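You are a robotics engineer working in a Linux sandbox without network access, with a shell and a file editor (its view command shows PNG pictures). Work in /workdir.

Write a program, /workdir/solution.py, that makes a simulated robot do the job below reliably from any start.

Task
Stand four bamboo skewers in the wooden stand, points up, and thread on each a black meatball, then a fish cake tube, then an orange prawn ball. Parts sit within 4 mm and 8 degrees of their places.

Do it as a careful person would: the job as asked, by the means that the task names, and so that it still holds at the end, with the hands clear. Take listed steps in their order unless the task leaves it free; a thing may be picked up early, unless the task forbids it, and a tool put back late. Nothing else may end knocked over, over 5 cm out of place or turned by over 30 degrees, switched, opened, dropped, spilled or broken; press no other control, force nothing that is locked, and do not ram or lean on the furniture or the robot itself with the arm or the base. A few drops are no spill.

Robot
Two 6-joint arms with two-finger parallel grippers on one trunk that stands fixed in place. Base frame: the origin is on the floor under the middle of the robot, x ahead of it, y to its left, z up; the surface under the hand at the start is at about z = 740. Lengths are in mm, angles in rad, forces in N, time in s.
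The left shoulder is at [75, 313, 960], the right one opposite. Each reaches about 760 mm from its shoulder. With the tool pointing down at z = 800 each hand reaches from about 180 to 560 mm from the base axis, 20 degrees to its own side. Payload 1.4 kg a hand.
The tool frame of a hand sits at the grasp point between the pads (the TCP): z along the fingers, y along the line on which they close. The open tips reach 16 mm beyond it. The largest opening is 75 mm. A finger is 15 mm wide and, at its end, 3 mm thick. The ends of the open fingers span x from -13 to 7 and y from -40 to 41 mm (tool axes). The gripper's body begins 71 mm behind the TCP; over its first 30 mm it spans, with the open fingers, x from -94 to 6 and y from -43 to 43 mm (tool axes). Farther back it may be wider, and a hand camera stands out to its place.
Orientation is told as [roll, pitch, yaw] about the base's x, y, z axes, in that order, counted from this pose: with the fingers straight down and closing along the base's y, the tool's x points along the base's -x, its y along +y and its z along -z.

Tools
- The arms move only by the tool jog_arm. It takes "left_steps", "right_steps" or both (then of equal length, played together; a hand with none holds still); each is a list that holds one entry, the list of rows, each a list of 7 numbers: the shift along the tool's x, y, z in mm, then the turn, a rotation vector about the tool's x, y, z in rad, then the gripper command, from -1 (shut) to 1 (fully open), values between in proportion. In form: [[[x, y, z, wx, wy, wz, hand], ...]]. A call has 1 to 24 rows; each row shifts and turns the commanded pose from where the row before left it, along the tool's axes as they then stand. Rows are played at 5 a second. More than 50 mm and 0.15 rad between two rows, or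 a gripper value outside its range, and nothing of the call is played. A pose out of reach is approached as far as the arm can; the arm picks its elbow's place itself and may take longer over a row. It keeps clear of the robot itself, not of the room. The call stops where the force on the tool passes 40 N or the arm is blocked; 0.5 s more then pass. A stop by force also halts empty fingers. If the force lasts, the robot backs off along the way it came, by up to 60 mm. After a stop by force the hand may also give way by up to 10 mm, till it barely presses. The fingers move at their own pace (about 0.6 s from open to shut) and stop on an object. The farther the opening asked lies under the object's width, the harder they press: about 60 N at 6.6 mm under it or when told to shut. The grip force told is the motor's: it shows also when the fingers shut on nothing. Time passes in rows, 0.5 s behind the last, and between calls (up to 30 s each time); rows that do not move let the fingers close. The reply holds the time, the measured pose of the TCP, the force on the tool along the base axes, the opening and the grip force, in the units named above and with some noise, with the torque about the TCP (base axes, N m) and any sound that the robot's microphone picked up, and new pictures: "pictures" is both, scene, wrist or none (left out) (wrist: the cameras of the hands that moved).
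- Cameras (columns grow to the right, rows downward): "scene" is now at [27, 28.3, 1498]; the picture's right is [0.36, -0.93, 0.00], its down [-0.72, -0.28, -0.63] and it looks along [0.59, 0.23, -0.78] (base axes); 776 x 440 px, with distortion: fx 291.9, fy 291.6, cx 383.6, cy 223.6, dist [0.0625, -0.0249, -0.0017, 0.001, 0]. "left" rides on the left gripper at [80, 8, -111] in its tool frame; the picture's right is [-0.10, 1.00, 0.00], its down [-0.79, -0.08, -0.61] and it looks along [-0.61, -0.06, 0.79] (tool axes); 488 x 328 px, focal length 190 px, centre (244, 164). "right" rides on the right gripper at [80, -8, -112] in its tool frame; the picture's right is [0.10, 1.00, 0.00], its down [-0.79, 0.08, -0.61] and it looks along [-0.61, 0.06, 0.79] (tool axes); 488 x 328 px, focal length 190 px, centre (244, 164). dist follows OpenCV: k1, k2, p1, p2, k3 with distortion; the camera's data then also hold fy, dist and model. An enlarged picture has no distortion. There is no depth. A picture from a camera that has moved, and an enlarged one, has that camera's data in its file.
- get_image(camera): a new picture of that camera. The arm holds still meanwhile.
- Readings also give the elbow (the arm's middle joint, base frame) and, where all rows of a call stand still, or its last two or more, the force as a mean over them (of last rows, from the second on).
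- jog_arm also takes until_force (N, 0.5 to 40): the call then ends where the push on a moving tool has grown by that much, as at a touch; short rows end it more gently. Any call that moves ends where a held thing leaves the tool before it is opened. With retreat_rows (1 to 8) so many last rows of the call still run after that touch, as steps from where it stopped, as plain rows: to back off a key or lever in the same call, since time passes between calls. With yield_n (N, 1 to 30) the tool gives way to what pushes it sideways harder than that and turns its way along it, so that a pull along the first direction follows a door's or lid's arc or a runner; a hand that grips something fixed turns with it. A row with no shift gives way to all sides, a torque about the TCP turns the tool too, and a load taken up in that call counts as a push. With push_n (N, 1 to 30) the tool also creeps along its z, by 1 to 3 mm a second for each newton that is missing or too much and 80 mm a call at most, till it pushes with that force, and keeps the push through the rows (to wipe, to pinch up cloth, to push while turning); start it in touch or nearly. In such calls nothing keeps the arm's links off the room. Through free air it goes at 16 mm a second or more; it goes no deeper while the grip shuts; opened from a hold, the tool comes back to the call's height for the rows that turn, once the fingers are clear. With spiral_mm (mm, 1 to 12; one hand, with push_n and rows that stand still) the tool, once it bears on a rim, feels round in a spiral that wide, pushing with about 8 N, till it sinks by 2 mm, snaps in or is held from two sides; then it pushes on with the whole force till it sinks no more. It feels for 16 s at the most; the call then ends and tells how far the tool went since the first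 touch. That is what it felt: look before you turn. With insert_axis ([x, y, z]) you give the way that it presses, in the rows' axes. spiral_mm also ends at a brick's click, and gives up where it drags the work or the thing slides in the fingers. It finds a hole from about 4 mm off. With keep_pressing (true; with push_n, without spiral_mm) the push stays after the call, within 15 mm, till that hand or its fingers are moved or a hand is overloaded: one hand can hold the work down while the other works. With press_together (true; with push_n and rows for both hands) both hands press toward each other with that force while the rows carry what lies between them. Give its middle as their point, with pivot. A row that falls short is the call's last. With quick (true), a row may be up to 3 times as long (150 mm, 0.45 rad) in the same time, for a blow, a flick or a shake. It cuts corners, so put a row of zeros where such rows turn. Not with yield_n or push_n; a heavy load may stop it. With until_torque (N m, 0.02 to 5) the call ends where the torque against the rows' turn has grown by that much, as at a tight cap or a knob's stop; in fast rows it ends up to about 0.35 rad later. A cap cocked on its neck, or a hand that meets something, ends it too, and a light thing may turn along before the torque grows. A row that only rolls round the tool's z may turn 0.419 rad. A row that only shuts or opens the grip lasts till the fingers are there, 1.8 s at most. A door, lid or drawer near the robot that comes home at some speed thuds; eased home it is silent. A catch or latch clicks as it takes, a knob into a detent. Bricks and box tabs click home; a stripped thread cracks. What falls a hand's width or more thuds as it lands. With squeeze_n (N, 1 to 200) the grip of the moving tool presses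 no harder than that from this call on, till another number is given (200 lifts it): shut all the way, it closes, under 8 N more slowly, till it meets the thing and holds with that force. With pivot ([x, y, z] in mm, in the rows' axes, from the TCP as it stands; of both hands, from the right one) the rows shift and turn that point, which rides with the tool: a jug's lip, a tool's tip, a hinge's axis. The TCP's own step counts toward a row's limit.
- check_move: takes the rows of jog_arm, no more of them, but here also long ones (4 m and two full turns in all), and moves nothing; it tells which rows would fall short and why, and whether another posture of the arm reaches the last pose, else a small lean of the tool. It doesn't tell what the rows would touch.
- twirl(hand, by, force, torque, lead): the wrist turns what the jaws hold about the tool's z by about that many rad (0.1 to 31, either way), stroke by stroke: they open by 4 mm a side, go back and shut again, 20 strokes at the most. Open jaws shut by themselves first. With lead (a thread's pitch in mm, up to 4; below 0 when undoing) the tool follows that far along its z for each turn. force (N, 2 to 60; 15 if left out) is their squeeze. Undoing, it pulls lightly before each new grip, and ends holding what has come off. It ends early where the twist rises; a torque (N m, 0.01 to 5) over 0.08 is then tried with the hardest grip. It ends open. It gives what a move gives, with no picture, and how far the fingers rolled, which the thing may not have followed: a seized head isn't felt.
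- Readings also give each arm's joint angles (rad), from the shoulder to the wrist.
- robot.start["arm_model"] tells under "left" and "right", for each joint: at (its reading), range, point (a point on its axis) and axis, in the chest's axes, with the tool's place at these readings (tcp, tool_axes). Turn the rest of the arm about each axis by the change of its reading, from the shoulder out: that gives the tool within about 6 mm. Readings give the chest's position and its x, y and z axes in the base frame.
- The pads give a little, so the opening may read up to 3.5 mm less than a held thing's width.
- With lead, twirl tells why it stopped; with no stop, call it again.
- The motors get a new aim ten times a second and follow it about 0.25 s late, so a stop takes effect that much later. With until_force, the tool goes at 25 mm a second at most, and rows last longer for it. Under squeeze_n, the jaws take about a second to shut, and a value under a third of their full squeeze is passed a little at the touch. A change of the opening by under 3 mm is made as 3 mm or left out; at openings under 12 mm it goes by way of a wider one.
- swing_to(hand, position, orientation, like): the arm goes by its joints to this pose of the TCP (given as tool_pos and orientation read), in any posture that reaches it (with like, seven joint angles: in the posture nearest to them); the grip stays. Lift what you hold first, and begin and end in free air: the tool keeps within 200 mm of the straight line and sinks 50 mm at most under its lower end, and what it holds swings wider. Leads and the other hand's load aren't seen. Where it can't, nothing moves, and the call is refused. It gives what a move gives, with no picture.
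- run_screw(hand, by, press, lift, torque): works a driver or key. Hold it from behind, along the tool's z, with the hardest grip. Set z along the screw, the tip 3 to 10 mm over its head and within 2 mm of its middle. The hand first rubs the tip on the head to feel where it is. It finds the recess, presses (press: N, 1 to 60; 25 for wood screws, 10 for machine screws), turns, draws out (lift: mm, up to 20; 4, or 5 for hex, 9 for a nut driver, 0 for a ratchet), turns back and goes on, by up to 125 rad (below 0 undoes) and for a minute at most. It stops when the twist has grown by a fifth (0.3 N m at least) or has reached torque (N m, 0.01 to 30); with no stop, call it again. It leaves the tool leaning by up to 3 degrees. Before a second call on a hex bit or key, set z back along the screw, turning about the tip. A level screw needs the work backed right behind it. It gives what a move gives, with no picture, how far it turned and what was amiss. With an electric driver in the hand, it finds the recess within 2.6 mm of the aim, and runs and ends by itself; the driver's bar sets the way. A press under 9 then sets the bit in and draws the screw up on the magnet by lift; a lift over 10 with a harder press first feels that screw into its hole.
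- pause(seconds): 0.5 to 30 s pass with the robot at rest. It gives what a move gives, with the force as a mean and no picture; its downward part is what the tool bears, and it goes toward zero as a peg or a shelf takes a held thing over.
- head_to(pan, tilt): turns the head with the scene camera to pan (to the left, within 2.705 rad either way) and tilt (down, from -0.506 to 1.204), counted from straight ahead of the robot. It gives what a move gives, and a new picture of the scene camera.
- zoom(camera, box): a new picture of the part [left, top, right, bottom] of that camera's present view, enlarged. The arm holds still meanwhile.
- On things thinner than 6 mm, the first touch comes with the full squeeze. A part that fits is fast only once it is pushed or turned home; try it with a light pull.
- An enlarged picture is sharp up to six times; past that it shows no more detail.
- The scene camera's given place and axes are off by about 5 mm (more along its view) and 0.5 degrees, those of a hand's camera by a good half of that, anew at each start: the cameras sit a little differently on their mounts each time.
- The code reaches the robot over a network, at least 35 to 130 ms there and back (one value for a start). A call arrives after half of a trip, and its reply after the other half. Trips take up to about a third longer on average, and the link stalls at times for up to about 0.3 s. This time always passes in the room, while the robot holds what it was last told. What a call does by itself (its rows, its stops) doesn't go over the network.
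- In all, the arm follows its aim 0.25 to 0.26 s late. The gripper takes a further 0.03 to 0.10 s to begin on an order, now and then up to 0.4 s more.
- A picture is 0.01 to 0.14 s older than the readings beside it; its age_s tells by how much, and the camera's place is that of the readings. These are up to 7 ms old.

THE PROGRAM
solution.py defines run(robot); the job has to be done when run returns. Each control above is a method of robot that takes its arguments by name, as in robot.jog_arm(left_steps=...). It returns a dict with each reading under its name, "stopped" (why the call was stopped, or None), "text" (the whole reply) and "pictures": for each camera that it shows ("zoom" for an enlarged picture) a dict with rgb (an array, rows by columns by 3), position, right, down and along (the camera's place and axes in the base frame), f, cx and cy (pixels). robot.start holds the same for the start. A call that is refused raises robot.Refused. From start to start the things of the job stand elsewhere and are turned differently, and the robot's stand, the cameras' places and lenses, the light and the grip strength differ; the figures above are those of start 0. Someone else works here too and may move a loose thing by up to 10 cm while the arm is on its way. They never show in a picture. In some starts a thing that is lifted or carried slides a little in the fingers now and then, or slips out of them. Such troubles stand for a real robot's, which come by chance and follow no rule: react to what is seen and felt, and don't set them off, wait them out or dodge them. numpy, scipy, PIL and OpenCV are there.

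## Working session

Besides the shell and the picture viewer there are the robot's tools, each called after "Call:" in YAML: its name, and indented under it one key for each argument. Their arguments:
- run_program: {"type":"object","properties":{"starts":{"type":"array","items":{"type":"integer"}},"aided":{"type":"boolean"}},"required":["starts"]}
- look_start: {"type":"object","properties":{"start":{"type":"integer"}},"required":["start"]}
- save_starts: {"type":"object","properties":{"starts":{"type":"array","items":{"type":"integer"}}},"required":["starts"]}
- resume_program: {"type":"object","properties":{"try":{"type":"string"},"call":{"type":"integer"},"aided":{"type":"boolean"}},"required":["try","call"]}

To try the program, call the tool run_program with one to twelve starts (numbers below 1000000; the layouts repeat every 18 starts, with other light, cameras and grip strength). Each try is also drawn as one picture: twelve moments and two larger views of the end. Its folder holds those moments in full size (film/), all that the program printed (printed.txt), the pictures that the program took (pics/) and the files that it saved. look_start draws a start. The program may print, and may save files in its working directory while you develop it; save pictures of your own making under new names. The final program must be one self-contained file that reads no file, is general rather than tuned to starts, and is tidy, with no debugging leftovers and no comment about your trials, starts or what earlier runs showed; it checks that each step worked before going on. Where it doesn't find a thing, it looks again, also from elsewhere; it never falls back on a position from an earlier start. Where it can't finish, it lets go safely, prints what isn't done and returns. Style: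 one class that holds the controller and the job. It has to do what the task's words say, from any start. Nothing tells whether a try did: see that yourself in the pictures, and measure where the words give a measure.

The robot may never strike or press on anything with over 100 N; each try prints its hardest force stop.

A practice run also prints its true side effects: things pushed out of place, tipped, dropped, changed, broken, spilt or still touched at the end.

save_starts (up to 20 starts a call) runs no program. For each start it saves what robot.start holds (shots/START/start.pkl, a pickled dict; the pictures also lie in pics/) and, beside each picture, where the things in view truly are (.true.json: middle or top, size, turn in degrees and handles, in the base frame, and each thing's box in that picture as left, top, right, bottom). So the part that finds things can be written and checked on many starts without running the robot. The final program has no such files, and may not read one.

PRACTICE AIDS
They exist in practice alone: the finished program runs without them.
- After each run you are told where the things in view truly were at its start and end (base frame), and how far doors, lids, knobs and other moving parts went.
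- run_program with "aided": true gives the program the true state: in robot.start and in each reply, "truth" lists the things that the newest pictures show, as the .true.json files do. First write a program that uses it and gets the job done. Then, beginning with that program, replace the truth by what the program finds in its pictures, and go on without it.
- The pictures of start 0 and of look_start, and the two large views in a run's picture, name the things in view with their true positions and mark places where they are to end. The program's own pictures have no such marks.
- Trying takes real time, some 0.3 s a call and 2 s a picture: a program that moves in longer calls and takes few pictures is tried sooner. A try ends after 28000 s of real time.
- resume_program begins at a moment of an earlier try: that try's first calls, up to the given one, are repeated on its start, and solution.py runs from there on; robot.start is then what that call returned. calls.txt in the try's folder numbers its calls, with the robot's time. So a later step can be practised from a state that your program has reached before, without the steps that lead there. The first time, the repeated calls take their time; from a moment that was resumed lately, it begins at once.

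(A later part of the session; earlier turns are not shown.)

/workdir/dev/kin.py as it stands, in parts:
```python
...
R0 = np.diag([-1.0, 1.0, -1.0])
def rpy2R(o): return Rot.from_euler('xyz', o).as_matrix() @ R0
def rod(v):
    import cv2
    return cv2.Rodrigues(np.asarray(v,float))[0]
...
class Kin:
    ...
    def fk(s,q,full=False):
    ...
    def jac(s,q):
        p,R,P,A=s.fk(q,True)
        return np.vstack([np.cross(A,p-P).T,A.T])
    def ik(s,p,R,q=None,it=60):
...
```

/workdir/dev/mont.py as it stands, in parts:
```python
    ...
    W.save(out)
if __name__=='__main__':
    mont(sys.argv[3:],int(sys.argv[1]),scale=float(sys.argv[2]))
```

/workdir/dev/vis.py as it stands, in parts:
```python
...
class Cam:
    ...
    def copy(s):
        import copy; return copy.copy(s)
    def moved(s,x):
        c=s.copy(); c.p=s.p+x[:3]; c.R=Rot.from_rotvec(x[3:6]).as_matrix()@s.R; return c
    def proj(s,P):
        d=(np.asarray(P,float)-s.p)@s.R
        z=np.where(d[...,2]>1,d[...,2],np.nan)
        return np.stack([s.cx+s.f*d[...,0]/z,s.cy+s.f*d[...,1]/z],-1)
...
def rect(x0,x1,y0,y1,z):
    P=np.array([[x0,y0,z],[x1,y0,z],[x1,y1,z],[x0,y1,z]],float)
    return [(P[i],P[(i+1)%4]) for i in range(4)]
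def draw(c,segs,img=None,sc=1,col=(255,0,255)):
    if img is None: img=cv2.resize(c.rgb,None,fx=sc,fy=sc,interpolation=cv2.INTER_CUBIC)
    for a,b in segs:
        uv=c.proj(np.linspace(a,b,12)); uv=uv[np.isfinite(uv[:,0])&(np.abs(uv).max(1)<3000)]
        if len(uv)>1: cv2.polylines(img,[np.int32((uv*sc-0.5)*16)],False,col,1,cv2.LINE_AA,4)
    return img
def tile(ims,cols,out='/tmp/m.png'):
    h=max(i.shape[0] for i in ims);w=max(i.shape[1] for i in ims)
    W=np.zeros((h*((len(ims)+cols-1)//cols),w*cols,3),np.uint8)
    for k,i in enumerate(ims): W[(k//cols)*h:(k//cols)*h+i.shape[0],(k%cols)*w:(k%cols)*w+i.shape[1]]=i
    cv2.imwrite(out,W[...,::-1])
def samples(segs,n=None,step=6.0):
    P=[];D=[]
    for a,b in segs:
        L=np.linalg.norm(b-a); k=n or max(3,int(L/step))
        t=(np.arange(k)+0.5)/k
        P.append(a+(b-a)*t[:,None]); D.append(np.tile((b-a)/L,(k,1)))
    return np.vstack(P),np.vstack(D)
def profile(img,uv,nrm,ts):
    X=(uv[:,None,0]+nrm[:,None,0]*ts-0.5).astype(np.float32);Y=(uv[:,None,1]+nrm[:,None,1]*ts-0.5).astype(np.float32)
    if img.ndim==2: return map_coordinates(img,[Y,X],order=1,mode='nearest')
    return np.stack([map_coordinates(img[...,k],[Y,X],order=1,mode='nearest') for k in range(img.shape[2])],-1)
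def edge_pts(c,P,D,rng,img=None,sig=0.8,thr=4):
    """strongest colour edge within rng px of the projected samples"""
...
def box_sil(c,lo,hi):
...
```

View /tmp/m.png

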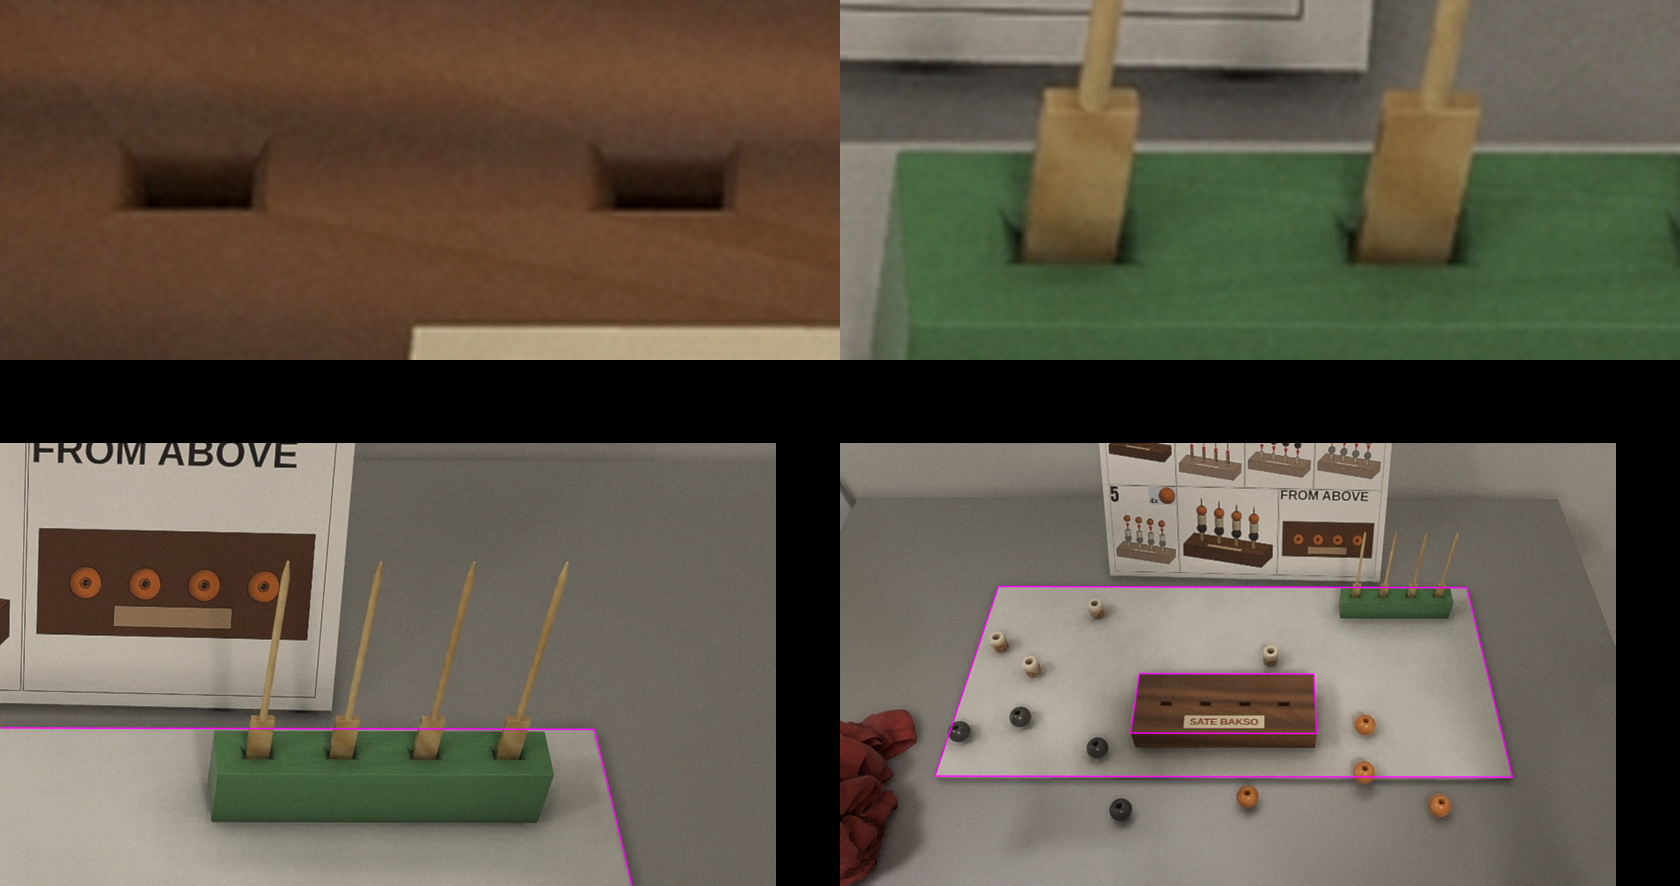

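```bash
cd /workdir; cat > dev/pnp.py <<'E'
import sys; sys.path.insert(0,'/workdir/dev')
from vis import *
import pickle
np.set_printoptions(precision=2,suppress=True,linewidth=220)
def segs_for(c,y0):
    S=box_sil(c,(432,y0-115,750),(522,y0+115,788))
    S+=rect(439.9,458,y0-50,y0+50,788.3)
    S+=box_sil(c,(648,y0-320,750),(676,y0-160,786))
    B=rect(392,712,y0-360,y0+360,750)
    S+=B[:3]
    return S
def coarse(c,y0):
    img=cv2.GaussianBlur(c.rgb.astype(np.float32),(0,0),1.0)
    wb=np.median(img.reshape(-1,3),0); img=img/wb*wb.mean()
    red=(img[...,0]-img[...,1])/(img[...,0]+img[...,1]+10); yel=(img[...,1]-img[...,2])/(img[...,1]+img[...,2]+10)
    brown=((red>0.1)&(yel>0.05)).astype(np.float32); green=(red<-0.1).astype(np.float32)
    g=np.mgrid[436:520:8,y0-112:y0+113:8].reshape(2,-1).T; g=g[~((g[:,0]<461)&(np.abs(g[:,1]-y0)<53))]
    Pin=np.c_[g,np.full(len(g),788.)]
    P,D=samples(box_sil(c,(428,y0-119,746),(526,y0+119,792)))
    L,_=samples([(np.array([443,y0-48,788.]),np.array([443,y0+48,788.]))])
    gg=np.mgrid[650:676:8,y0-318:y0-161:8].reshape(2,-1).T; G=np.c_[gg,np.full(len(gg),780.)]
    brown=cv2.GaussianBlur(brown,(0,0),1.5)*2-1;green=cv2.GaussianBlur(green,(0,0),1.5)*2-1
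    def val(m,uv):
        return map_coordinates(m,np.nan_to_num(uv.T[::-1]-0.5,nan=-9),order=1,cval=0).mean()
    def sc(x):
        k=c.moved(x); return val(brown,k.proj(Pin))-val(brown,k.proj(P))-0.3*val(brown,k.proj(L))+0.4*val(green,k.proj(G))
    rng=np.random.default_rng(0); mu=np.zeros(6); cov=np.diag([8,8,8,.05,.05,.05])**2
    for it in range(14):
        X=rng.multivariate_normal(mu,cov,120); s=np.array([sc(x) for x in X]); E=X[np.argsort(-s)[:18]]
        cov=0.7*((E-mu).T@(E-mu)/len(E))+0.3*cov; mu=E.mean(0)
    return c.moved(mu)
def refine(c,y0,rngs=(6,4,2.5,1.5,1.5)):
    img=cv2.GaussianBlur(c.rgb.astype(np.float32),(0,0),0.7)
    for rg in rngs:
        P,D=samples(segs_for(c,y0),step=4); uv,n,ok=edge_pts(c,P,D,rg,img,thr=5)
        ok&=uv[:,1]<140+0.45*np.clip(np.abs(uv[:,0]-244)-50,0,None)*1.5
        P,uv,n=P[ok],uv[ok],n[ok]
        r=least_squares(lambda x:np.r_[((c.moved(x).proj(P)-uv)*n).sum(1),x[:3]/30,x[3:]/0.1],np.zeros(6),loss='cauchy',f_scale=rg/6,x_scale=[1,1,1,.005,.005,.005])
        c=c.moved(r.x)
    cov=np.linalg.inv(r.jac.T@r.jac)*0.3**2
    return c,dict(n=len(P),med=np.median(np.abs(r.fun)),cov=cov,P=P,uv=uv,nrm=n)
if __name__=='__main__':
  for run in sys.argv[1:]:
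    st,log,pics=pickle.load(open(f'/workdir/runs/{run}/data.pkl','rb'));out=[];ims=[]
    for h,i,p in pics[5:]:
        c0=Cam(p); c,info=refine(coarse(c0,60),60)
        info.update(h=h,i=i,p=c.p,R=c.R,p0=c0.p,R0=c0.R); out.append(info)
        ims.append(draw(c,segs_for(c,60)))
    pickle.dump(out,open(f'/workdir/runs/{run}/pnp.pkl','wb'))
    print(run,np.array([o['med'] for o in out]))
  tile(ims[:6]+ims[-6:],3)
E
time python3 dev/pnp.py 005_start2 005_start1; cat > /tmp/b.py <<'E'
import sys; sys.path.insert(0,'/workdir/dev')
from kin import *
import pickle
np.set_printoptions(precision=2,suppress=True,linewidth=220)
for run in ['005_start1']:
    st,log,pics=pickle.load(open(f'/workdir/runs/{run}/data.pkl','rb'));out=pickle.load(open(f'/workdir/runs/{run}/pnp.pkl','rb'))
    for o in out[:8]+out[26:58]:
        l=log[o['i']];h=o['h'];Rt=rpy2R(l[h+'_orientation']);pt=np.array(l[h+'_tool_pos'])
        dR=o['R']@o['R0'].T; tcp=o['p']+dR@(pt-o['p0'])
        print(h[0],str(l['tag'])[:14].ljust(14),'%.2f'%o['med'],'rot(tool)',Rt.T@Rot.from_matrix(dR).as_rotvec()*57.3,'tcp err',tcp-pt,'sd',np.sqrt(np.diag(o['cov']))[:3])
E
python3 /tmp/b.py
```

```text
005_start2 [0.16 0.12 0.08 0.1  0.16 0.18 0.18 0.16 0.18 0.16 0.16 0.43 0.19 0.16 0.2  0.14 0.18 0.08 0.09 0.17 0.15 0.27 0.14 0.21 0.13 0.14 0.15 0.13 0.13 0.14 0.14 0.13 0.13 0.14 0.16 0.15 0.14 0.15 0.16 0.14 0.13 0.16 0.16
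 0.14 0.13 0.15 0.15 0.14 0.15 0.16 0.11 0.16 0.12 0.11 0.15 0.16 0.15 0.15 0.17 0.1  0.21 0.11 0.15 0.22 0.12 0.1  0.1  0.15 0.16 0.14 0.18 0.12 0.15 0.09 0.09 0.11]
005_start1 [0.16 0.12 0.07 0.11 0.16 0.15 0.19 0.16 0.24 0.13 0.2  0.16 0.19 0.16 0.16 0.17 0.06 0.14 0.17 0.13 0.07 0.16 0.19 0.11 0.12 0.22 0.15 0.13 0.13 0.14 0.14 0.13 0.12 0.14 0.15 0.13 0.11 0.15 0.15 0.13 0.1  0.14 0.14
 0.13 0.12 0.14 0.13 0.13 0.13 0.14 0.15 0.13 0.17 0.27 0.16 0.15 0.17 0.08 0.22 0.12 0.13 0.08 0.14 0.11 0.09 0.15 0.17 0.14 0.06 0.13 0.19 0.09 0.08 0.11 0.13 0.08]
r view           0.16 rot(tool) [ 1.51 -1.    0.46] tcp err [-1.56 -1.53  5.95] sd [0.18 0.15 0.17]
r view           0.12 rot(tool) [ 1.89 -0.56  0.33] tcp err [-2.37  2.13  5.1 ] sd [0.23 0.37 0.3 ]
r view           0.07 rot(tool) [ 1.04 -1.23  0.04] tcp err [-2.09  4.78  3.96] sd [0.17 0.28 0.21]
r view           0.11 rot(tool) [ 1.39 -1.11  0.01] tcp err [-0.63  3.97  2.39] sd [0.1  0.2  0.15]
r view           0.16 rot(tool) [ 0.91 -1.43  0.25] tcp err [-0.21  2.28  1.41] sd [0.22 0.21 0.2 ]
r view           0.15 rot(tool) [-5.66 -4.71  0.64] tcp err [-23.17 -32.5   14.93] sd [0.32 0.9  0.48]
r view           0.19 rot(tool) [ 0.94 -1.4   0.34] tcp err [-2.73  0.36  4.66] sd [0.29 0.47 0.23]
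r view           0.16 rot(tool) [ 0.56 -1.62  0.46] tcp err [-1.55  3.54  3.76] sd [0.16 0.19 0.18]
r ('j', 0, 0.04) 0.15 rot(tool) [ 1.16 -1.27  0.24] tcp err [-0.89  1.32  4.64] sd [0.15 0.19 0.21]
r ('j', 0, -0.02 0.13 rot(tool) [ 1.01 -1.26  0.14] tcp err [-2.27  3.    4.81] sd [0.18 0.17 0.24]
r ('j', 0, -0.04 0.13 rot(tool) [ 0.93 -1.23  0.1 ] tcp err [-2.24  3.22  4.83] sd [0.17 0.17 0.23]
r ('j', 0, 0.02) 0.14 rot(tool) [ 1.1  -1.26  0.33] tcp err [-0.74  1.22  4.65] sd [0.15 0.19 0.21]
r ('j', 1, 0.04) 0.14 rot(tool) [ 0.93 -1.32  0.1 ] tcp err [-1.98  2.85  5.17] sd [0.15 0.18 0.21]
r ('j', 1, -0.02 0.13 rot(tool) [ 0.97 -1.22  0.1 ] tcp err [-2.25  2.58  4.53] sd [0.16 0.23 0.21]
r ('j', 1, -0.04 0.12 rot(tool) [ 1.02 -1.26  0.23] tcp err [-1.73  2.43  4.85] sd [0.18 0.34 0.22]
r ('j', 1, 0.02) 0.14 rot(tool) [ 0.98 -1.3   0.12] tcp err [-2.08  3.28  5.18] sd [0.15 0.22 0.21]
r ('j', 2, 0.04) 0.15 rot(tool) [ 1.01 -1.3   0.08] tcp err [-1.69  3.25  5.12] sd [0.17 0.2  0.23]
r ('j', 2, -0.02 0.13 rot(tool) [ 1.04 -1.13  0.21] tcp err [-1.54  2.02  4.48] sd [0.17 0.32 0.21]
r ('j', 2, -0.04 0.11 rot(tool) [ 0.98 -1.27  0.15] tcp err [-2.19  3.22  4.75] sd [0.18 0.32 0.19]
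r ('j', 2, 0.02) 0.15 rot(tool) [ 0.96 -1.3   0.12] tcp err [-1.71  3.04  4.92] sd [0.16 0.19 0.23]
r ('j', 3, 0.1)  0.15 rot(tool) [ 1.2  -1.16  0.37] tcp err [-3.05  2.91  5.02] sd [0.25 0.2  0.27]
r ('j', 3, -0.05 0.13 rot(tool) [ 0.96 -0.94  0.07] tcp err [-3.4   2.54  4.35] sd [0.17 0.31 0.2 ]
r ('j', 3, -0.1) 0.10 rot(tool) [ 1.06 -1.25  0.17] tcp err [-1.56  1.8   4.83] sd [0.18 0.3  0.19]
r ('j', 3, 0.05) 0.14 rot(tool) [ 1.1  -1.3   0.33] tcp err [-1.01  1.75  4.92] sd [0.2  0.17 0.22]
r ('j', 4, 0.1)  0.14 rot(tool) [ 0.57 -1.36  0.29] tcp err [-2.03  3.11  4.85] sd [0.12 0.21 0.16]
r ('j', 4, -0.05 0.13 rot(tool) [ 1.15 -1.23  0.1 ] tcp err [-1.42  1.91  4.63] sd [0.15 0.2  0.21]
r ('j', 4, -0.1) 0.12 rot(tool) [ 1.2  -1.22 -0.04] tcp err [-1.56  2.18  4.42] sd [0.15 0.2  0.21]
r ('j', 4, 0.05) 0.14 rot(tool) [ 0.94 -1.27  0.32] tcp err [-1.35  1.68  4.81] sd [0.16 0.19 0.24]
r ('j', 5, 0.1)  0.13 rot(tool) [ 1.06 -1.35  0.12] tcp err [-0.54  0.78  4.66] sd [0.18 0.2  0.22]
r ('j', 5, -0.05 0.13 rot(tool) [ 1.02 -1.26  0.22] tcp err [-1.77  2.74  4.68] sd [0.14 0.21 0.21]
r ('j', 5, -0.1) 0.13 rot(tool) [ 1.18 -1.22  0.48] tcp err [-2.11  3.01  5.08] sd [0.14 0.18 0.21]
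r ('j', 5, 0.05) 0.14 rot(tool) [ 0.92 -1.31  0.12] tcp err [-1.7   2.11  4.77] sd [0.18 0.21 0.25]
l view           0.15 rot(tool) [ 1.16  2.47 -6.48] tcp err [ 0.55  4.72 -6.67] sd [0.12 0.15 0.16]
l view           0.13 rot(tool) [ 0.53  2.79 -5.64] tcp err [  2.28   7.76 -10.63] sd [0.11 0.2  0.13]
l view           0.17 rot(tool) [-0.18  2.72 -5.  ] tcp err [ 4.36  5.65 -8.91] sd [0.19 0.2  0.22]
l view           0.27 rot(tool) [ 4.69  3.73 -7.94] tcp err [  3.79   7.93 -11.11] sd [0.29 0.49 0.26]
l view           0.16 rot(tool) [ 1.83  2.23 -6.61] tcp err [-0.44  1.52 -6.07] sd [0.13 0.16 0.14]
l view           0.15 rot(tool) [ 0.95  2.51 -7.12] tcp err [ 1.03  4.16 -2.04] sd [0.14 0.14 0.18]
l view           0.17 rot(tool) [ 2.44  0.71 -7.57] tcp err [-1.85 -2.76 -3.88] sd [0.26 0.31 0.28]
l view           0.08 rot(tool) [ 1.93  2.41 -7.04] tcp err [-4.56 19.75 -1.51] sd [0.12 0.89 0.32]
real	0m46.097s
user	0m45.854s
sys	0m0.366s
```

View /tmp/m.png

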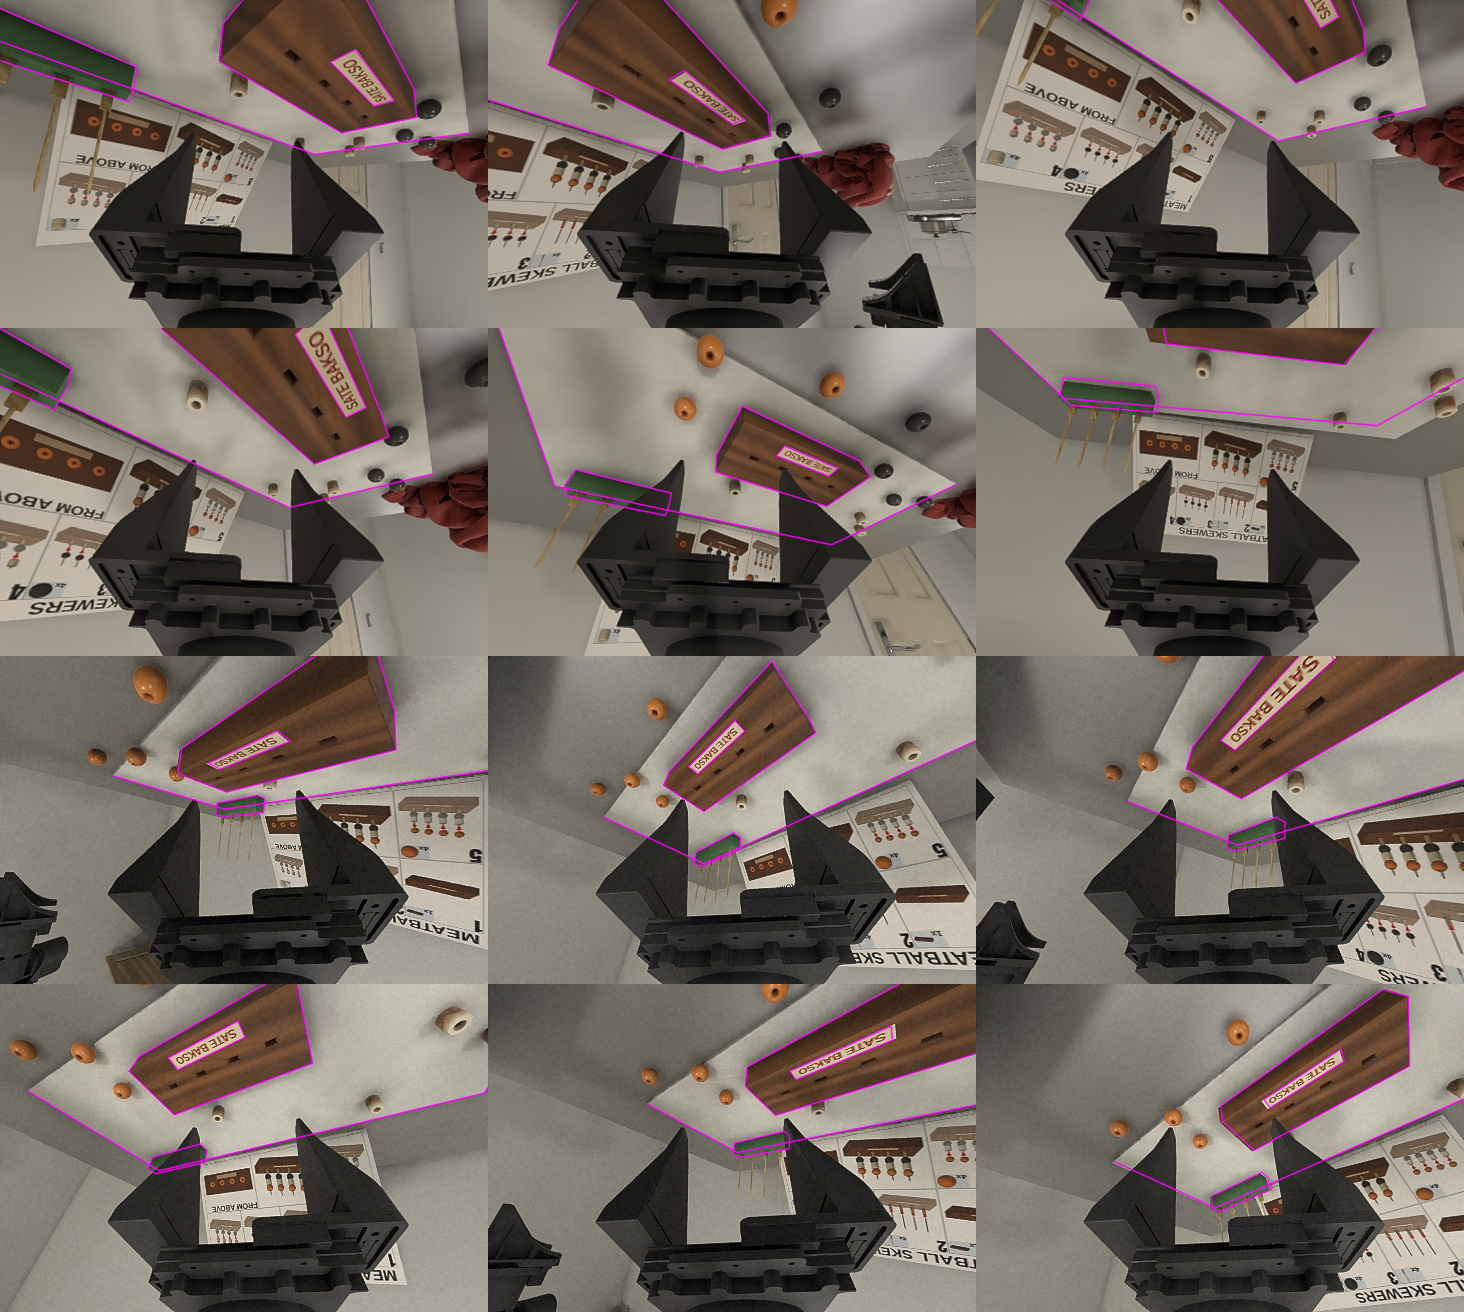

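```bash
cd /workdir; cat > dev/fitk.py <<'E'
import sys; sys.path.insert(0,'/workdir/dev')
from kin import *
from scipy.optimize import least_squares
import pickle
np.set_printoptions(precision=2,suppress=True,linewidth=220)
def load(run,h,name='pnp.pkl'):
    st,log,pics=pickle.load(open(f'/workdir/runs/{run}/data.pkl','rb'));out=pickle.load(open(f'/workdir/runs/{run}/{name}','rb'))
    K=Kin(st,h);D=[]
    for o in out:
        if o['h']!=h: continue
        l=log[o['i']];Rt=rpy2R(l[h+'_orientation']);pt=np.array(l[h+'_tool_pos'])
        q,_,_=K.ik(pt,Rt,np.array(l[h+'_joint angles'])[J]); qc,_,_=K.ik(*l['cmd'],q)
        o.update(q=q,qc=qc,Rt=Rt,pt=pt,tag=l['tag'],hp=Rt.T@(o['p0']-pt),hR=Rt.T@o['R0'],F=np.r_[l[h+'_wrist_force'],l[h+'_wrist_torque']]);D.append(o)
    return K,D
def grav(K,q):
    p,R,P,A=K.fk(q,True)
    pts=[(1,(P[1]+P[2])/2,1.4),(2,(P[2]+P[3])/2,1.0),(3,P[4],0.45),(4,P[5],0.4),(5,p+R@[-40,0,-85],0.7)]
    tau=np.zeros(6)
    for k,c,m in pts:
        for j in range(k+1): tau[j]+=A[j]@np.cross((c-P[j])/1000,[0,0,-9.81*m])
    return tau
def model(K,o,x,use):
    q=o['q'].copy()+x[0:6]
    if 'g' in use: q+=x[12:18]*o['tau']
    if 'b' in use: q+=x[18:24]*np.tanh((o['qc']-o['q'])/0.004)
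    if 's' in use: q+=x[24:30]*(o['q']-o['qm'])
    p,R=K.fk(q)
    cp=p+R@(o['hp']+x[6:9]);cR=R@rod(x[9:12])@o['hR']
    if 'w' in use:
        Rb=rod(x[33:36]);cp=Rb@(cp-[450,0,800])+[450,0,800]+x[30:33];cR=Rb@cR
    return cp,cR
SD=np.r_[[.05]*6,[4]*3,[.02]*3,[.02]*6,[.01]*6,[.03]*6,[5]*3,[.01]*3]
def fit(K,D,use):
    qm=np.mean([o['q'] for o in D],0)
    for o in D: o['tau']=grav(K,o['q']);o['qm']=qm
    def err(x):
        E=[]
        for o in D:
            cp,cR=model(K,o,x,use);E.append(np.r_[cp-o['p'],Rot.from_matrix(cR@o['R'].T).as_rotvec()])
        return np.array(E)
    Ws=[np.linalg.inv(np.linalg.cholesky(o['cov']*9+np.diag([.2,.2,.2,.001,.001,.001])**2)) for o in D]
    r=least_squares(lambda x:np.r_[np.concatenate([W@e for W,e in zip(Ws,err(x))]),x/SD],np.zeros(36),x_scale=SD,loss='soft_l1')
    return r.x,err(r.x),r.cost
if __name__=='__main__':
  name=sys.argv[1]
  for run in sys.argv[2:]:
    for h in ['right','left']:
        K,D=load(run,h,name)
        for use in ['','g','gb','gbs','gbsw']:
            x,E,c=fit(K,D,use)
            print(run,h,use.ljust(5),'cost %.0f'%c,'med|e| pos',np.median(np.abs(E[:,:3]),0),'rot',np.median(np.abs(E[:,3:]),0)*57.3)
            if use in('gb','gbsw'): print('    off',x[:6]*57.3,'he',x[6:9],x[9:12]*57.3,'\n    g',x[12:18]*57.3,'b',x[18:24]*57.3,'s',x[24:30]*100,'w',x[30:33],x[33:]*57.3)
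E
time python3 dev/fitk.py pnp.pkl 005_start1 005_start2
```

```text
005_start1 right       cost 353 med|e| pos [0.39 0.7  0.47] rot [0.1  0.07 0.16]
005_start1 right g     cost 318 med|e| pos [0.41 0.72 0.3 ] rot [0.08 0.07 0.16]
005_start1 right gb    cost 288 med|e| pos [0.4  0.77 0.29] rot [0.09 0.06 0.14]
    off [ 0.32 -1.71  2.49 -1.64  0.75  0.63] he [ 0.23  2.51 -1.49] [ 0.55  0.11 -0.26] 
    g [ 0.    0.08 -0.23  0.14 -0.06  0.12] b [-0.07 -0.04 -0.03 -0.02 -0.15 -0.09] s [0. 0. 0. 0. 0. 0.] w [0. 0. 0.] [0. 0. 0.]
005_start1 right gbs   cost 283 med|e| pos [0.35 0.64 0.3 ] rot [0.09 0.06 0.14]
005_start1 right gbsw  cost 222 med|e| pos [0.36 0.46 0.24] rot [0.04 0.05 0.09]
    off [ 0.21 -0.17  0.69 -2.16  0.43  0.63] he [-1.45  0.23  0.93] [0.2  0.19 0.04] 
    g [-0.    0.14 -0.02  0.25  0.28  0.27] b [-0.1  -0.04 -0.02 -0.03 -0.12 -0.08] s [-0.17 -0.42  0.89  0.7  -0.34 -0.07] w [-2.6  -0.81 13.91] [ 0.09 -1.45 -0.07]
005_start1 left       cost 509 med|e| pos [2.54 1.71 1.99] rot [0.29 0.21 0.3 ]
005_start1 left g     cost 503 med|e| pos [2.78 1.71 1.86] rot [0.3  0.24 0.29]
005_start1 left gb    cost 449 med|e| pos [2.5  1.31 1.53] rot [0.24 0.12 0.31]
    off [-1.67  1.16 -1.26  2.28 -2.28  5.04] he [-3.23 -0.26  1.42] [-0.14 -0.37 -0.27] 
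    g [ 0.   -0.03  0.19 -0.09  0.59  0.24] b [-0.19 -0.05 -0.08 -0.37 -0.05  0.12] s [0. 0. 0. 0. 0. 0.] w [0. 0. 0.] [0. 0. 0.]
005_start1 left gbs   cost 425 med|e| pos [2.15 1.82 1.75] rot [0.27 0.17 0.33]
005_start1 left gbsw  cost 196 med|e| pos [0.76 0.76 0.85] rot [0.07 0.1  0.16]
    off [-1.63  1.28  1.07  0.89 -2.44  6.48] he [ 0.76 -3.38  3.02] [-0.08  0.12  0.08] 
    g [-0.   -0.04 -0.    0.46  1.95  0.07] b [-0.11 -0.08 -0.07 -0.12 -0.09 -0.09] s [ 0.11  1.37  0.67  1.06  1.31 -0.11] w [ 9.46  3.38 10.2 ] [ 0.19 -1.2  -1.1 ]
005_start2 right       cost 442 med|e| pos [0.41 0.74 0.39] rot [0.12 0.07 0.17]
005_start2 right g     cost 434 med|e| pos [0.38 0.85 0.44] rot [0.11 0.07 0.18]
005_start2 right gb    cost 390 med|e| pos [0.46 0.79 0.38] rot [0.1  0.06 0.15]
    off [ 0.43 -0.33  0.81 -0.51  1.31 -0.87] he [ 4.06  2.95 -1.4 ] [ 0.05  0.28 -0.49] 
    g [ 0.    0.03 -0.11  0.13  0.42 -0.18] b [-0.12 -0.03 -0.   -0.02 -0.14 -0.11] s [0. 0. 0. 0. 0. 0.] w [0. 0. 0.] [0. 0. 0.]
005_start2 right gbs   cost 381 med|e| pos [0.43 0.76 0.39] rot [0.09 0.06 0.14]
005_start2 right gbsw  cost 317 med|e| pos [0.43 0.71 0.32] rot [0.06 0.07 0.1 ]
    off [ 0.36  0.02 -0.13 -0.8   1.04 -0.8 ] he [3.8  0.5  1.45] [-0.32  0.42 -0.22] 
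    g [-0.    0.1   0.1   0.07 -0.42  0.13] b [-0.14 -0.03  0.   -0.03 -0.13 -0.09] s [ 0.3   0.2   0.84  0.39 -1.41 -0.33] w [ 0.99  1.61 12.08] [ 0.04 -1.36 -0.05]
005_start2 left       cost 435 med|e| pos [1.07 1.1  1.73] rot [0.31 0.15 0.14]
005_start2 left g     cost 427 med|e| pos [1.31 1.23 1.68] rot [0.28 0.17 0.12]
005_start2 left gb    cost 384 med|e| pos [1.17 1.39 1.55] rot [0.25 0.12 0.12]
    off [-0.67 -0.21  0.04  0.56 -1.42  0.28] he [ 1.81 -0.22 -1.34] [-0.22 -0.43 -0.21] 
    g [-0.    0.05 -0.05  0.44  0.78  0.1 ] b [-0.18 -0.04 -0.01 -0.08 -0.05 -0.01] s [0. 0. 0. 0. 0. 0.] w [0. 0. 0.] [0. 0. 0.]
005_start2 left gbs   cost 381 med|e| pos [1.18 1.52 1.61] rot [0.24 0.15 0.14]
005_start2 left gbsw  cost 307 med|e| pos [0.42 1.01 0.9 ] rot [0.07 0.12 0.08]
    off [-0.71  1.15 -0.58  0.45 -1.71  1.02] he [ 1.91 -1.51 -0.46] [-0.26 -0.12  0.01] 
    g [-0.    0.01  0.1  -0.08  0.56  0.06] b [-0.18 -0.07 -0.04 -0.02 -0.07 -0.07] s [-0.11  0.85  0.74  0.12 -0.59  0.3 ] w [2.49 2.61 9.42] [ 0.09 -1.08 -0.42]
real	0m59.031s
user	1m4.759s
sys	0m0.200s
```

```bash
cd /workdir; cat > dev/ba.py <<'E'
import sys; sys.path.insert(0,'/workdir/dev')
from vis import *
from scipy.sparse import lil_matrix
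import pickle
np.set_printoptions(precision=2,suppress=True,linewidth=220)
y0=60
names=['lx0','lx1','ly','hx0','hx1','hy0','hy1','hz','bx1','byl','byr','bz','bx0']
g0=np.array([439.9,458,50,648,676,-320,-160,786,712,360,-360,750,392.])
def segs(c,g):
    S=[('stand',s) for s in box_sil(c,(432,y0-115,750),(522,y0+115,788))]
    S+=[('label',s) for s in rect(g[0],g[1],y0-g[2],y0+g[2],788.2)]
    S+=[('holder',s) for s in box_sil(c,(g[3],y0+g[5],750),(g[4],y0+g[6],g[7]))]
    S+=list(zip(['bR','bF','bL'],rect(g[12],g[8],y0+g[10],y0+g[9],g[11])[:3]))
    return S
V=[]
for run in ['005_start1','005_start2']:
    st,log,pics=pickle.load(open(f'/workdir/runs/{run}/data.pkl','rb'));out=pickle.load(open(f'/workdir/runs/{run}/pnp.pkl','rb'))
    for (h,i,p),o in zip(pics[5:],out):
        if log[i]['tag']!='view': continue
        c=Cam(p);c.p=o['p'];c.R=o['R'];c.img=cv2.GaussianBlur(c.rgb.astype(np.float32),(0,0),0.7)
        uv=c.proj([(439.9,10,788),(439.9,110,788),(522,60,788)])
        if np.all((uv>5)&(uv<[480,150])) and o['med']<0.2: V.append(c)
print(len(V));g=g0.copy()
for it in range(4):
    O=[]
    for c in V:
        S=segs(c,g);P,D=samples([s for _,s in S],n=30);uv,n,ok=edge_pts(c,P,D,[3,2.5,1.5,1.5][it],c.img,thr=5)
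        ok&=uv[:,1]<140+0.67*np.clip(np.abs(uv[:,0]-244)-50,0,None)
        O.append((uv[ok],n[ok],ok,np.repeat([k for k,_ in S],30)[ok]))
    def res(x):
        gg=g+x[:len(g)];R=[]
        for k,(c,(uv,n,ok,_)) in enumerate(zip(V,O)):
            A=np.array([s for _,s in segs(c,gg)]);P=(A[:,:1]+(A[:,1:]-A[:,:1])*((np.arange(30)+.5)/30)[None,:,None]).reshape(-1,3)
            R.append(((c.moved(x[len(g)+6*k:][:6]).proj(P[ok])-uv)*n).sum(1))
        return np.nan_to_num(np.r_[np.concatenate(R),(gg-g0)/5])
    m=sum(len(o[0]) for o in O)+len(g);sp=lil_matrix((m,len(g)+6*len(V)));sp[:,:len(g)]=1;a=0
    for k,o in enumerate(O): sp[a:a+len(o[0]),len(g)+6*k:len(g)+6*k+6]=1;a+=len(o[0])
    r=least_squares(res,np.zeros(sp.shape[1]),jac_sparsity=sp,loss='cauchy',f_scale=0.3,x_scale='jac',max_nfev=15)
    g=g+r.x[:len(g)];V=[c.moved(r.x[len(g)+6*k:][:6]) for k,c in enumerate(V)]
    lab=np.concatenate([o[3] for o in O]);f=r.fun[:len(lab)]
    print(dict(zip(names,np.round(g,2).tolist())),{k:round(float(np.median(np.abs(f[lab==k]))),2) for k in set(lab)})
ims=[]
for c in (V[0],V[-1]):
    im=draw(c,[s for _,s in segs(c,g)],sc=3)[:500];ims.append(im)
tile(ims,1)
E
time python3 dev/ba.py
```

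```text
67
{'lx0': 439.54, 'lx1': 458.01, 'ly': 50.35, 'hx0': 648.56, 'hx1': 676.28, 'hy0': -320.65, 'hy1': -160.9, 'hz': 785.64, 'bx1': 711.59, 'byl': 360.19, 'byr': -359.51, 'bz': 749.68, 'bx0': 392.15} {np.str_('label'): 0.12, np.str_('stand'): 0.2, np.str_('bL'): 0.1, np.str_('holder'): 0.13, np.str_('bR'): 0.1, np.str_('bF'): 0.14}
{'lx0': 439.56, 'lx1': 458.02, 'ly': 50.36, 'hx0': 648.69, 'hx1': 676.66, 'hy0': -320.81, 'hy1': -161.07, 'hz': 785.53, 'bx1': 711.6, 'byl': 360.27, 'byr': -359.66, 'bz': 749.63, 'bx0': 392.08} {np.str_('label'): 0.11, np.str_('stand'): 0.2, np.str_('bL'): 0.1, np.str_('holder'): 0.12, np.str_('bR'): 0.1, np.str_('bF'): 0.13}
{'lx0': 439.58, 'lx1': 458.04, 'ly': 50.38, 'hx0': 648.81, 'hx1': 676.81, 'hy0': -320.92, 'hy1': -161.09, 'hz': 785.5, 'bx1': 711.62, 'byl': 360.38, 'byr': -359.78, 'bz': 749.6, 'bx0': 392.06} {np.str_('label'): 0.1, np.str_('stand'): 0.19, np.str_('bL'): 0.09, np.str_('holder'): 0.1, np.str_('bR'): 0.09, np.str_('bF'): 0.12}
{'lx0': 439.58, 'lx1': 458.04, 'ly': 50.39, 'hx0': 648.86, 'hx1': 676.84, 'hy0': -320.97, 'hy1': -161.1, 'hz': 785.51, 'bx1': 711.64, 'byl': 360.45, 'byr': -359.85, 'bz': 749.59, 'bx0': 392.03} {np.str_('label'): 0.1, np.str_('stand'): 0.19, np.str_('bL'): 0.09, np.str_('holder'): 0.1, np.str_('bR'): 0.09, np.str_('bF'): 0.12}
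real	0m15.561s
user	0m20.323s
sys	0m0.640s
```

View /tmp/m.png

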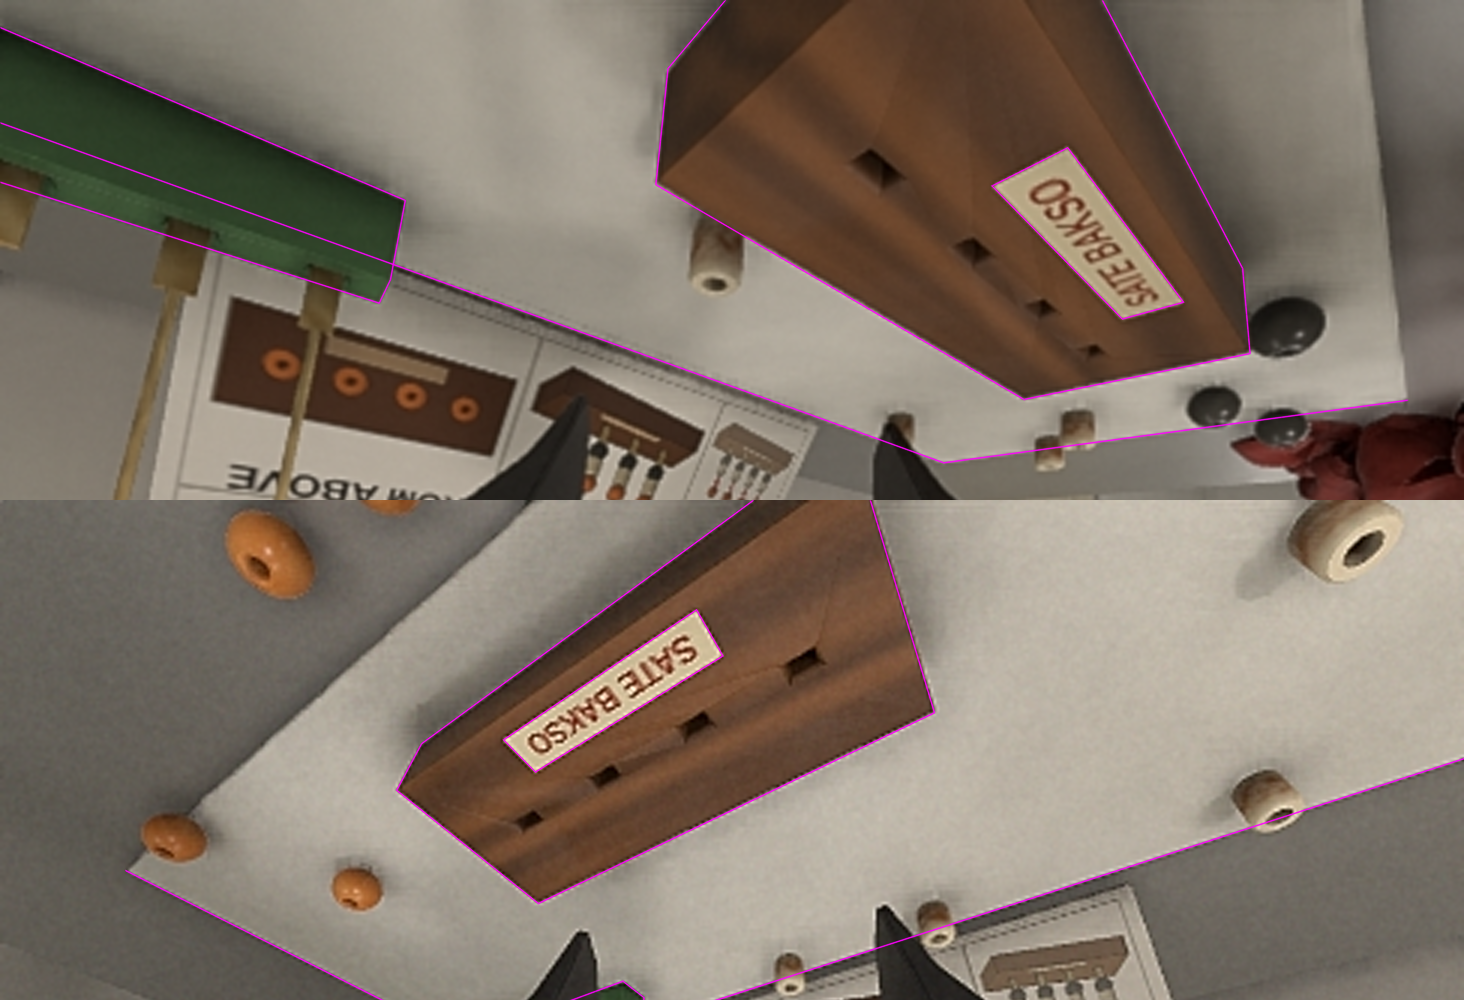

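```bash
cd /workdir; for g in 2.2 1.5; do sed "s/c.img=cv2.GaussianBlur(c.rgb.astype(np.float32),(0,0),0.7)/c.img=cv2.GaussianBlur(255*(c.rgb.astype(np.float32)\/255)**$g,(0,0),0.7)/; s/thr=5/thr=3/" dev/ba.py > /tmp/ba2.py; python3 /tmp/ba2.py | tail -1 | cut -c1-400; done; python3 - <<'E'
import sys; sys.path.insert(0,'/workdir/dev')
from vis import *
import pickle
np.set_printoptions(precision=0,suppress=True,linewidth=220)
for run in ['005_start1','005_start2']:
  st,log,pics=pickle.load(open(f'/workdir/runs/{run}/data.pkl','rb'));out=pickle.load(open(f'/workdir/runs/{run}/pnp.pkl','rb'))
  for k in (0,-4):
    c=Cam(pics[5:][k][2]);c.p=out[k]['p'];c.R=out[k]['R']
    for seg in [((522,-40,788),(522,160,788)),((458,20,788.2),(458,100,788.2))]:
        P,D=samples([(np.array(seg[0],float),np.array(seg[1],float))],n=80)
        uv=c.proj(P); t=c.proj(P+D*0.5)-uv; t/=np.linalg.norm(t,axis=1)[:,None]; n=np.c_[-t[:,1],t[:,0]]
        print(run,k,np.median(profile(c.rgb[...,1].astype(float),uv,n,np.arange(-4,4.1,0.5)),0))
E
```

```text
{'lx0': 439.64, 'lx1': 458.0, 'ly': 50.31, 'hx0': 648.68, 'hx1': 676.79, 'hy0': -320.83, 'hy1': -160.87, 'hz': 785.64, 'bx1': 711.55, 'byl': 360.26, 'byr': -359.67, 'bz': 749.54, 'bx0': 392.03} {np.str_('bF'): 0.12, np.str_('label'): 0.09, np.str_('bL'): 0.08, np.str_('bR'): 0.09, np.str_('stand'): 0.19, np.str_('holder'): 0.1}
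{'lx0': 439.61, 'lx1': 458.02, 'ly': 50.36, 'hx0': 648.78, 'hx1': 676.79, 'hy0': -320.89, 'hy1': -160.98, 'hz': 785.57, 'bx1': 711.61, 'byl': 360.36, 'byr': -359.76, 'bz': 749.56, 'bx0': 392.03} {np.str_('stand'): 0.19, np.str_('holder'): 0.1, np.str_('bF'): 0.12, np.str_('bL'): 0.09, np.str_('label'): 0.09, np.str_('bR'): 0.09}
005_start1 0 [ 62.  62.  62.  61.  59.  57.  64.  82. 116. 149. 165. 164. 162. 161. 161. 162. 162.]
005_start1 0 [164. 164. 164. 164. 165. 168. 167. 154. 122.  87.  66.  61.  63.  65.  66.  66.  66.]
005_start1 -4 [ 63.  62.  62.  62.  61.  59.  57.  68. 109. 155. 175. 173. 170. 169. 169. 168. 168.]
005_start1 -4 [187. 187. 185. 185. 186. 190. 194. 178. 133.  84.  66.  67.  71.  72.  72.  73.  72.]
005_start2 0 [ 71.  71.  71.  71.  69.  65.  61.  82. 136. 185. 197. 192. 188. 187. 186. 187. 187.]
005_start2 0 [175. 175. 175. 175. 176. 180. 185. 175. 135.  85.  65.  67.  71.  73.  74.  74.  74.]
005_start2 -4 [ 66.  67.  68.  67.  66.  62.  59.  73. 136. 185. 200. 195. 191. 190. 190. 190. 189.]
005_start2 -4 [125. 125. 154. 182. 188. 186. 189. 189. 154.  98.  65.  66.  70.  73.  73.  73.  73.]
```

```bash
cd /workdir; python3 - <<'E'
s=open('dev/ba.py').read()
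s=s.replace("'bx0']","'bx0','sx0','sx1','sy0','sy1','sz0','sz1','lz']").replace("750,392.])","750,392.,432,522,-115,115,750,788,788.2])")
s=s.replace("(432,y0-115,750),(522,y0+115,788)","(g[13],y0+g[15],g[17]),(g[14],y0+g[16],g[18])").replace("y0+g[2],788.2)","y0+g[2],g[19])")
s=s.replace("(gg-g0)/5]","(gg-g0)/np.where(np.isin(np.arange(20),[8,9,10,11]),0.02,5)]")
s=s.replace("c.rgb.astype(np.float32),(0,0),0.7)","255*(c.rgb.astype(np.float32)/255)**1.5,(0,0),0.7)").replace("loss='cauchy',f_scale=0.3","loss='soft_l1',f_scale=0.2").replace("max_nfev=15","max_nfev=40")
open('/tmp/ba2.py','w').write(s)
E
python3 /tmp/ba2.py | tail -1 | cut -c1-700
```

```text
{'lx0': 441.25, 'lx1': 459.66, 'ly': 50.53, 'hx0': 650.37, 'hx1': 678.47, 'hy0': -321.39, 'hy1': -161.34, 'hz': 785.52, 'bx1': 712.0, 'byl': 360.0, 'byr': -360.0, 'bz': 750.0, 'bx0': 392.0, 'sx0': 433.54, 'sx1': 523.6, 'sy0': -115.57, 'sy1': 115.55, 'sz0': 751.7, 'sz1': 787.52, 'lz': 788.17} {np.str_('bF'): 0.11, np.str_('stand'): 0.08, np.str_('bL'): 0.08, np.str_('holder'): 0.09, np.str_('bR'): 0.08, np.str_('label'): 0.07}
```

```bash
cd /workdir; python3 - <<'E'
s=open('/tmp/ba2.py').read()
s=s.replace("'lz']","'lz','hz0']").replace("788,788.2])","787.5,788.1,750])").replace("np.arange(20),[8,9,10,11]","np.arange(21),[13,14,15,16,18]").replace("y0+g[5],750)","y0+g[5],g[20])")
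s=s.replace("range(4):","range(5):").replace("[3,2.5,1.5,1.5]","[3,2.5,1.5,1.5,1.5]")
open('/tmp/ba3.py','w').write(s)
E
python3 /tmp/ba3.py | tail -2 | cut -c1-700
```

```text
{'lx0': 439.81, 'lx1': 458.14, 'ly': 50.27, 'hx0': 648.07, 'hx1': 676.08, 'hy0': -319.95, 'hy1': -160.59, 'hz': 785.65, 'bx1': 710.58, 'byl': 359.06, 'byr': -358.82, 'bz': 749.72, 'bx0': 392.0, 'sx0': 432.16, 'sx1': 521.9, 'sy0': -115.0, 'sy1': 115.0, 'sz0': 751.87, 'sz1': 787.5, 'lz': 788.18, 'hz0': 750.31} {np.str_('bR'): 0.08, np.str_('bL'): 0.08, np.str_('label'): 0.07, np.str_('bF'): 0.11, np.str_('stand'): 0.08, np.str_('holder'): 0.09}
{'lx0': 439.81, 'lx1': 458.15, 'ly': 50.27, 'hx0': 648.07, 'hx1': 676.08, 'hy0': -319.95, 'hy1': -160.59, 'hz': 785.65, 'bx1': 710.58, 'byl': 359.06, 'byr': -358.82, 'bz': 749.72, 'bx0': 392.0, 'sx0': 432.17, 'sx1': 521.9, 'sy0': -115.0, 'sy1': 115.0, 'sz0': 751.87, 'sz1': 787.5, 'lz': 788.18, 'hz0': 750.31} {np.str_('bR'): 0.08, np.str_('bL'): 0.08, np.str_('label'): 0.07, np.str_('bF'): 0.11, np.str_('stand'): 0.08, np.str_('holder'): 0.09}
```

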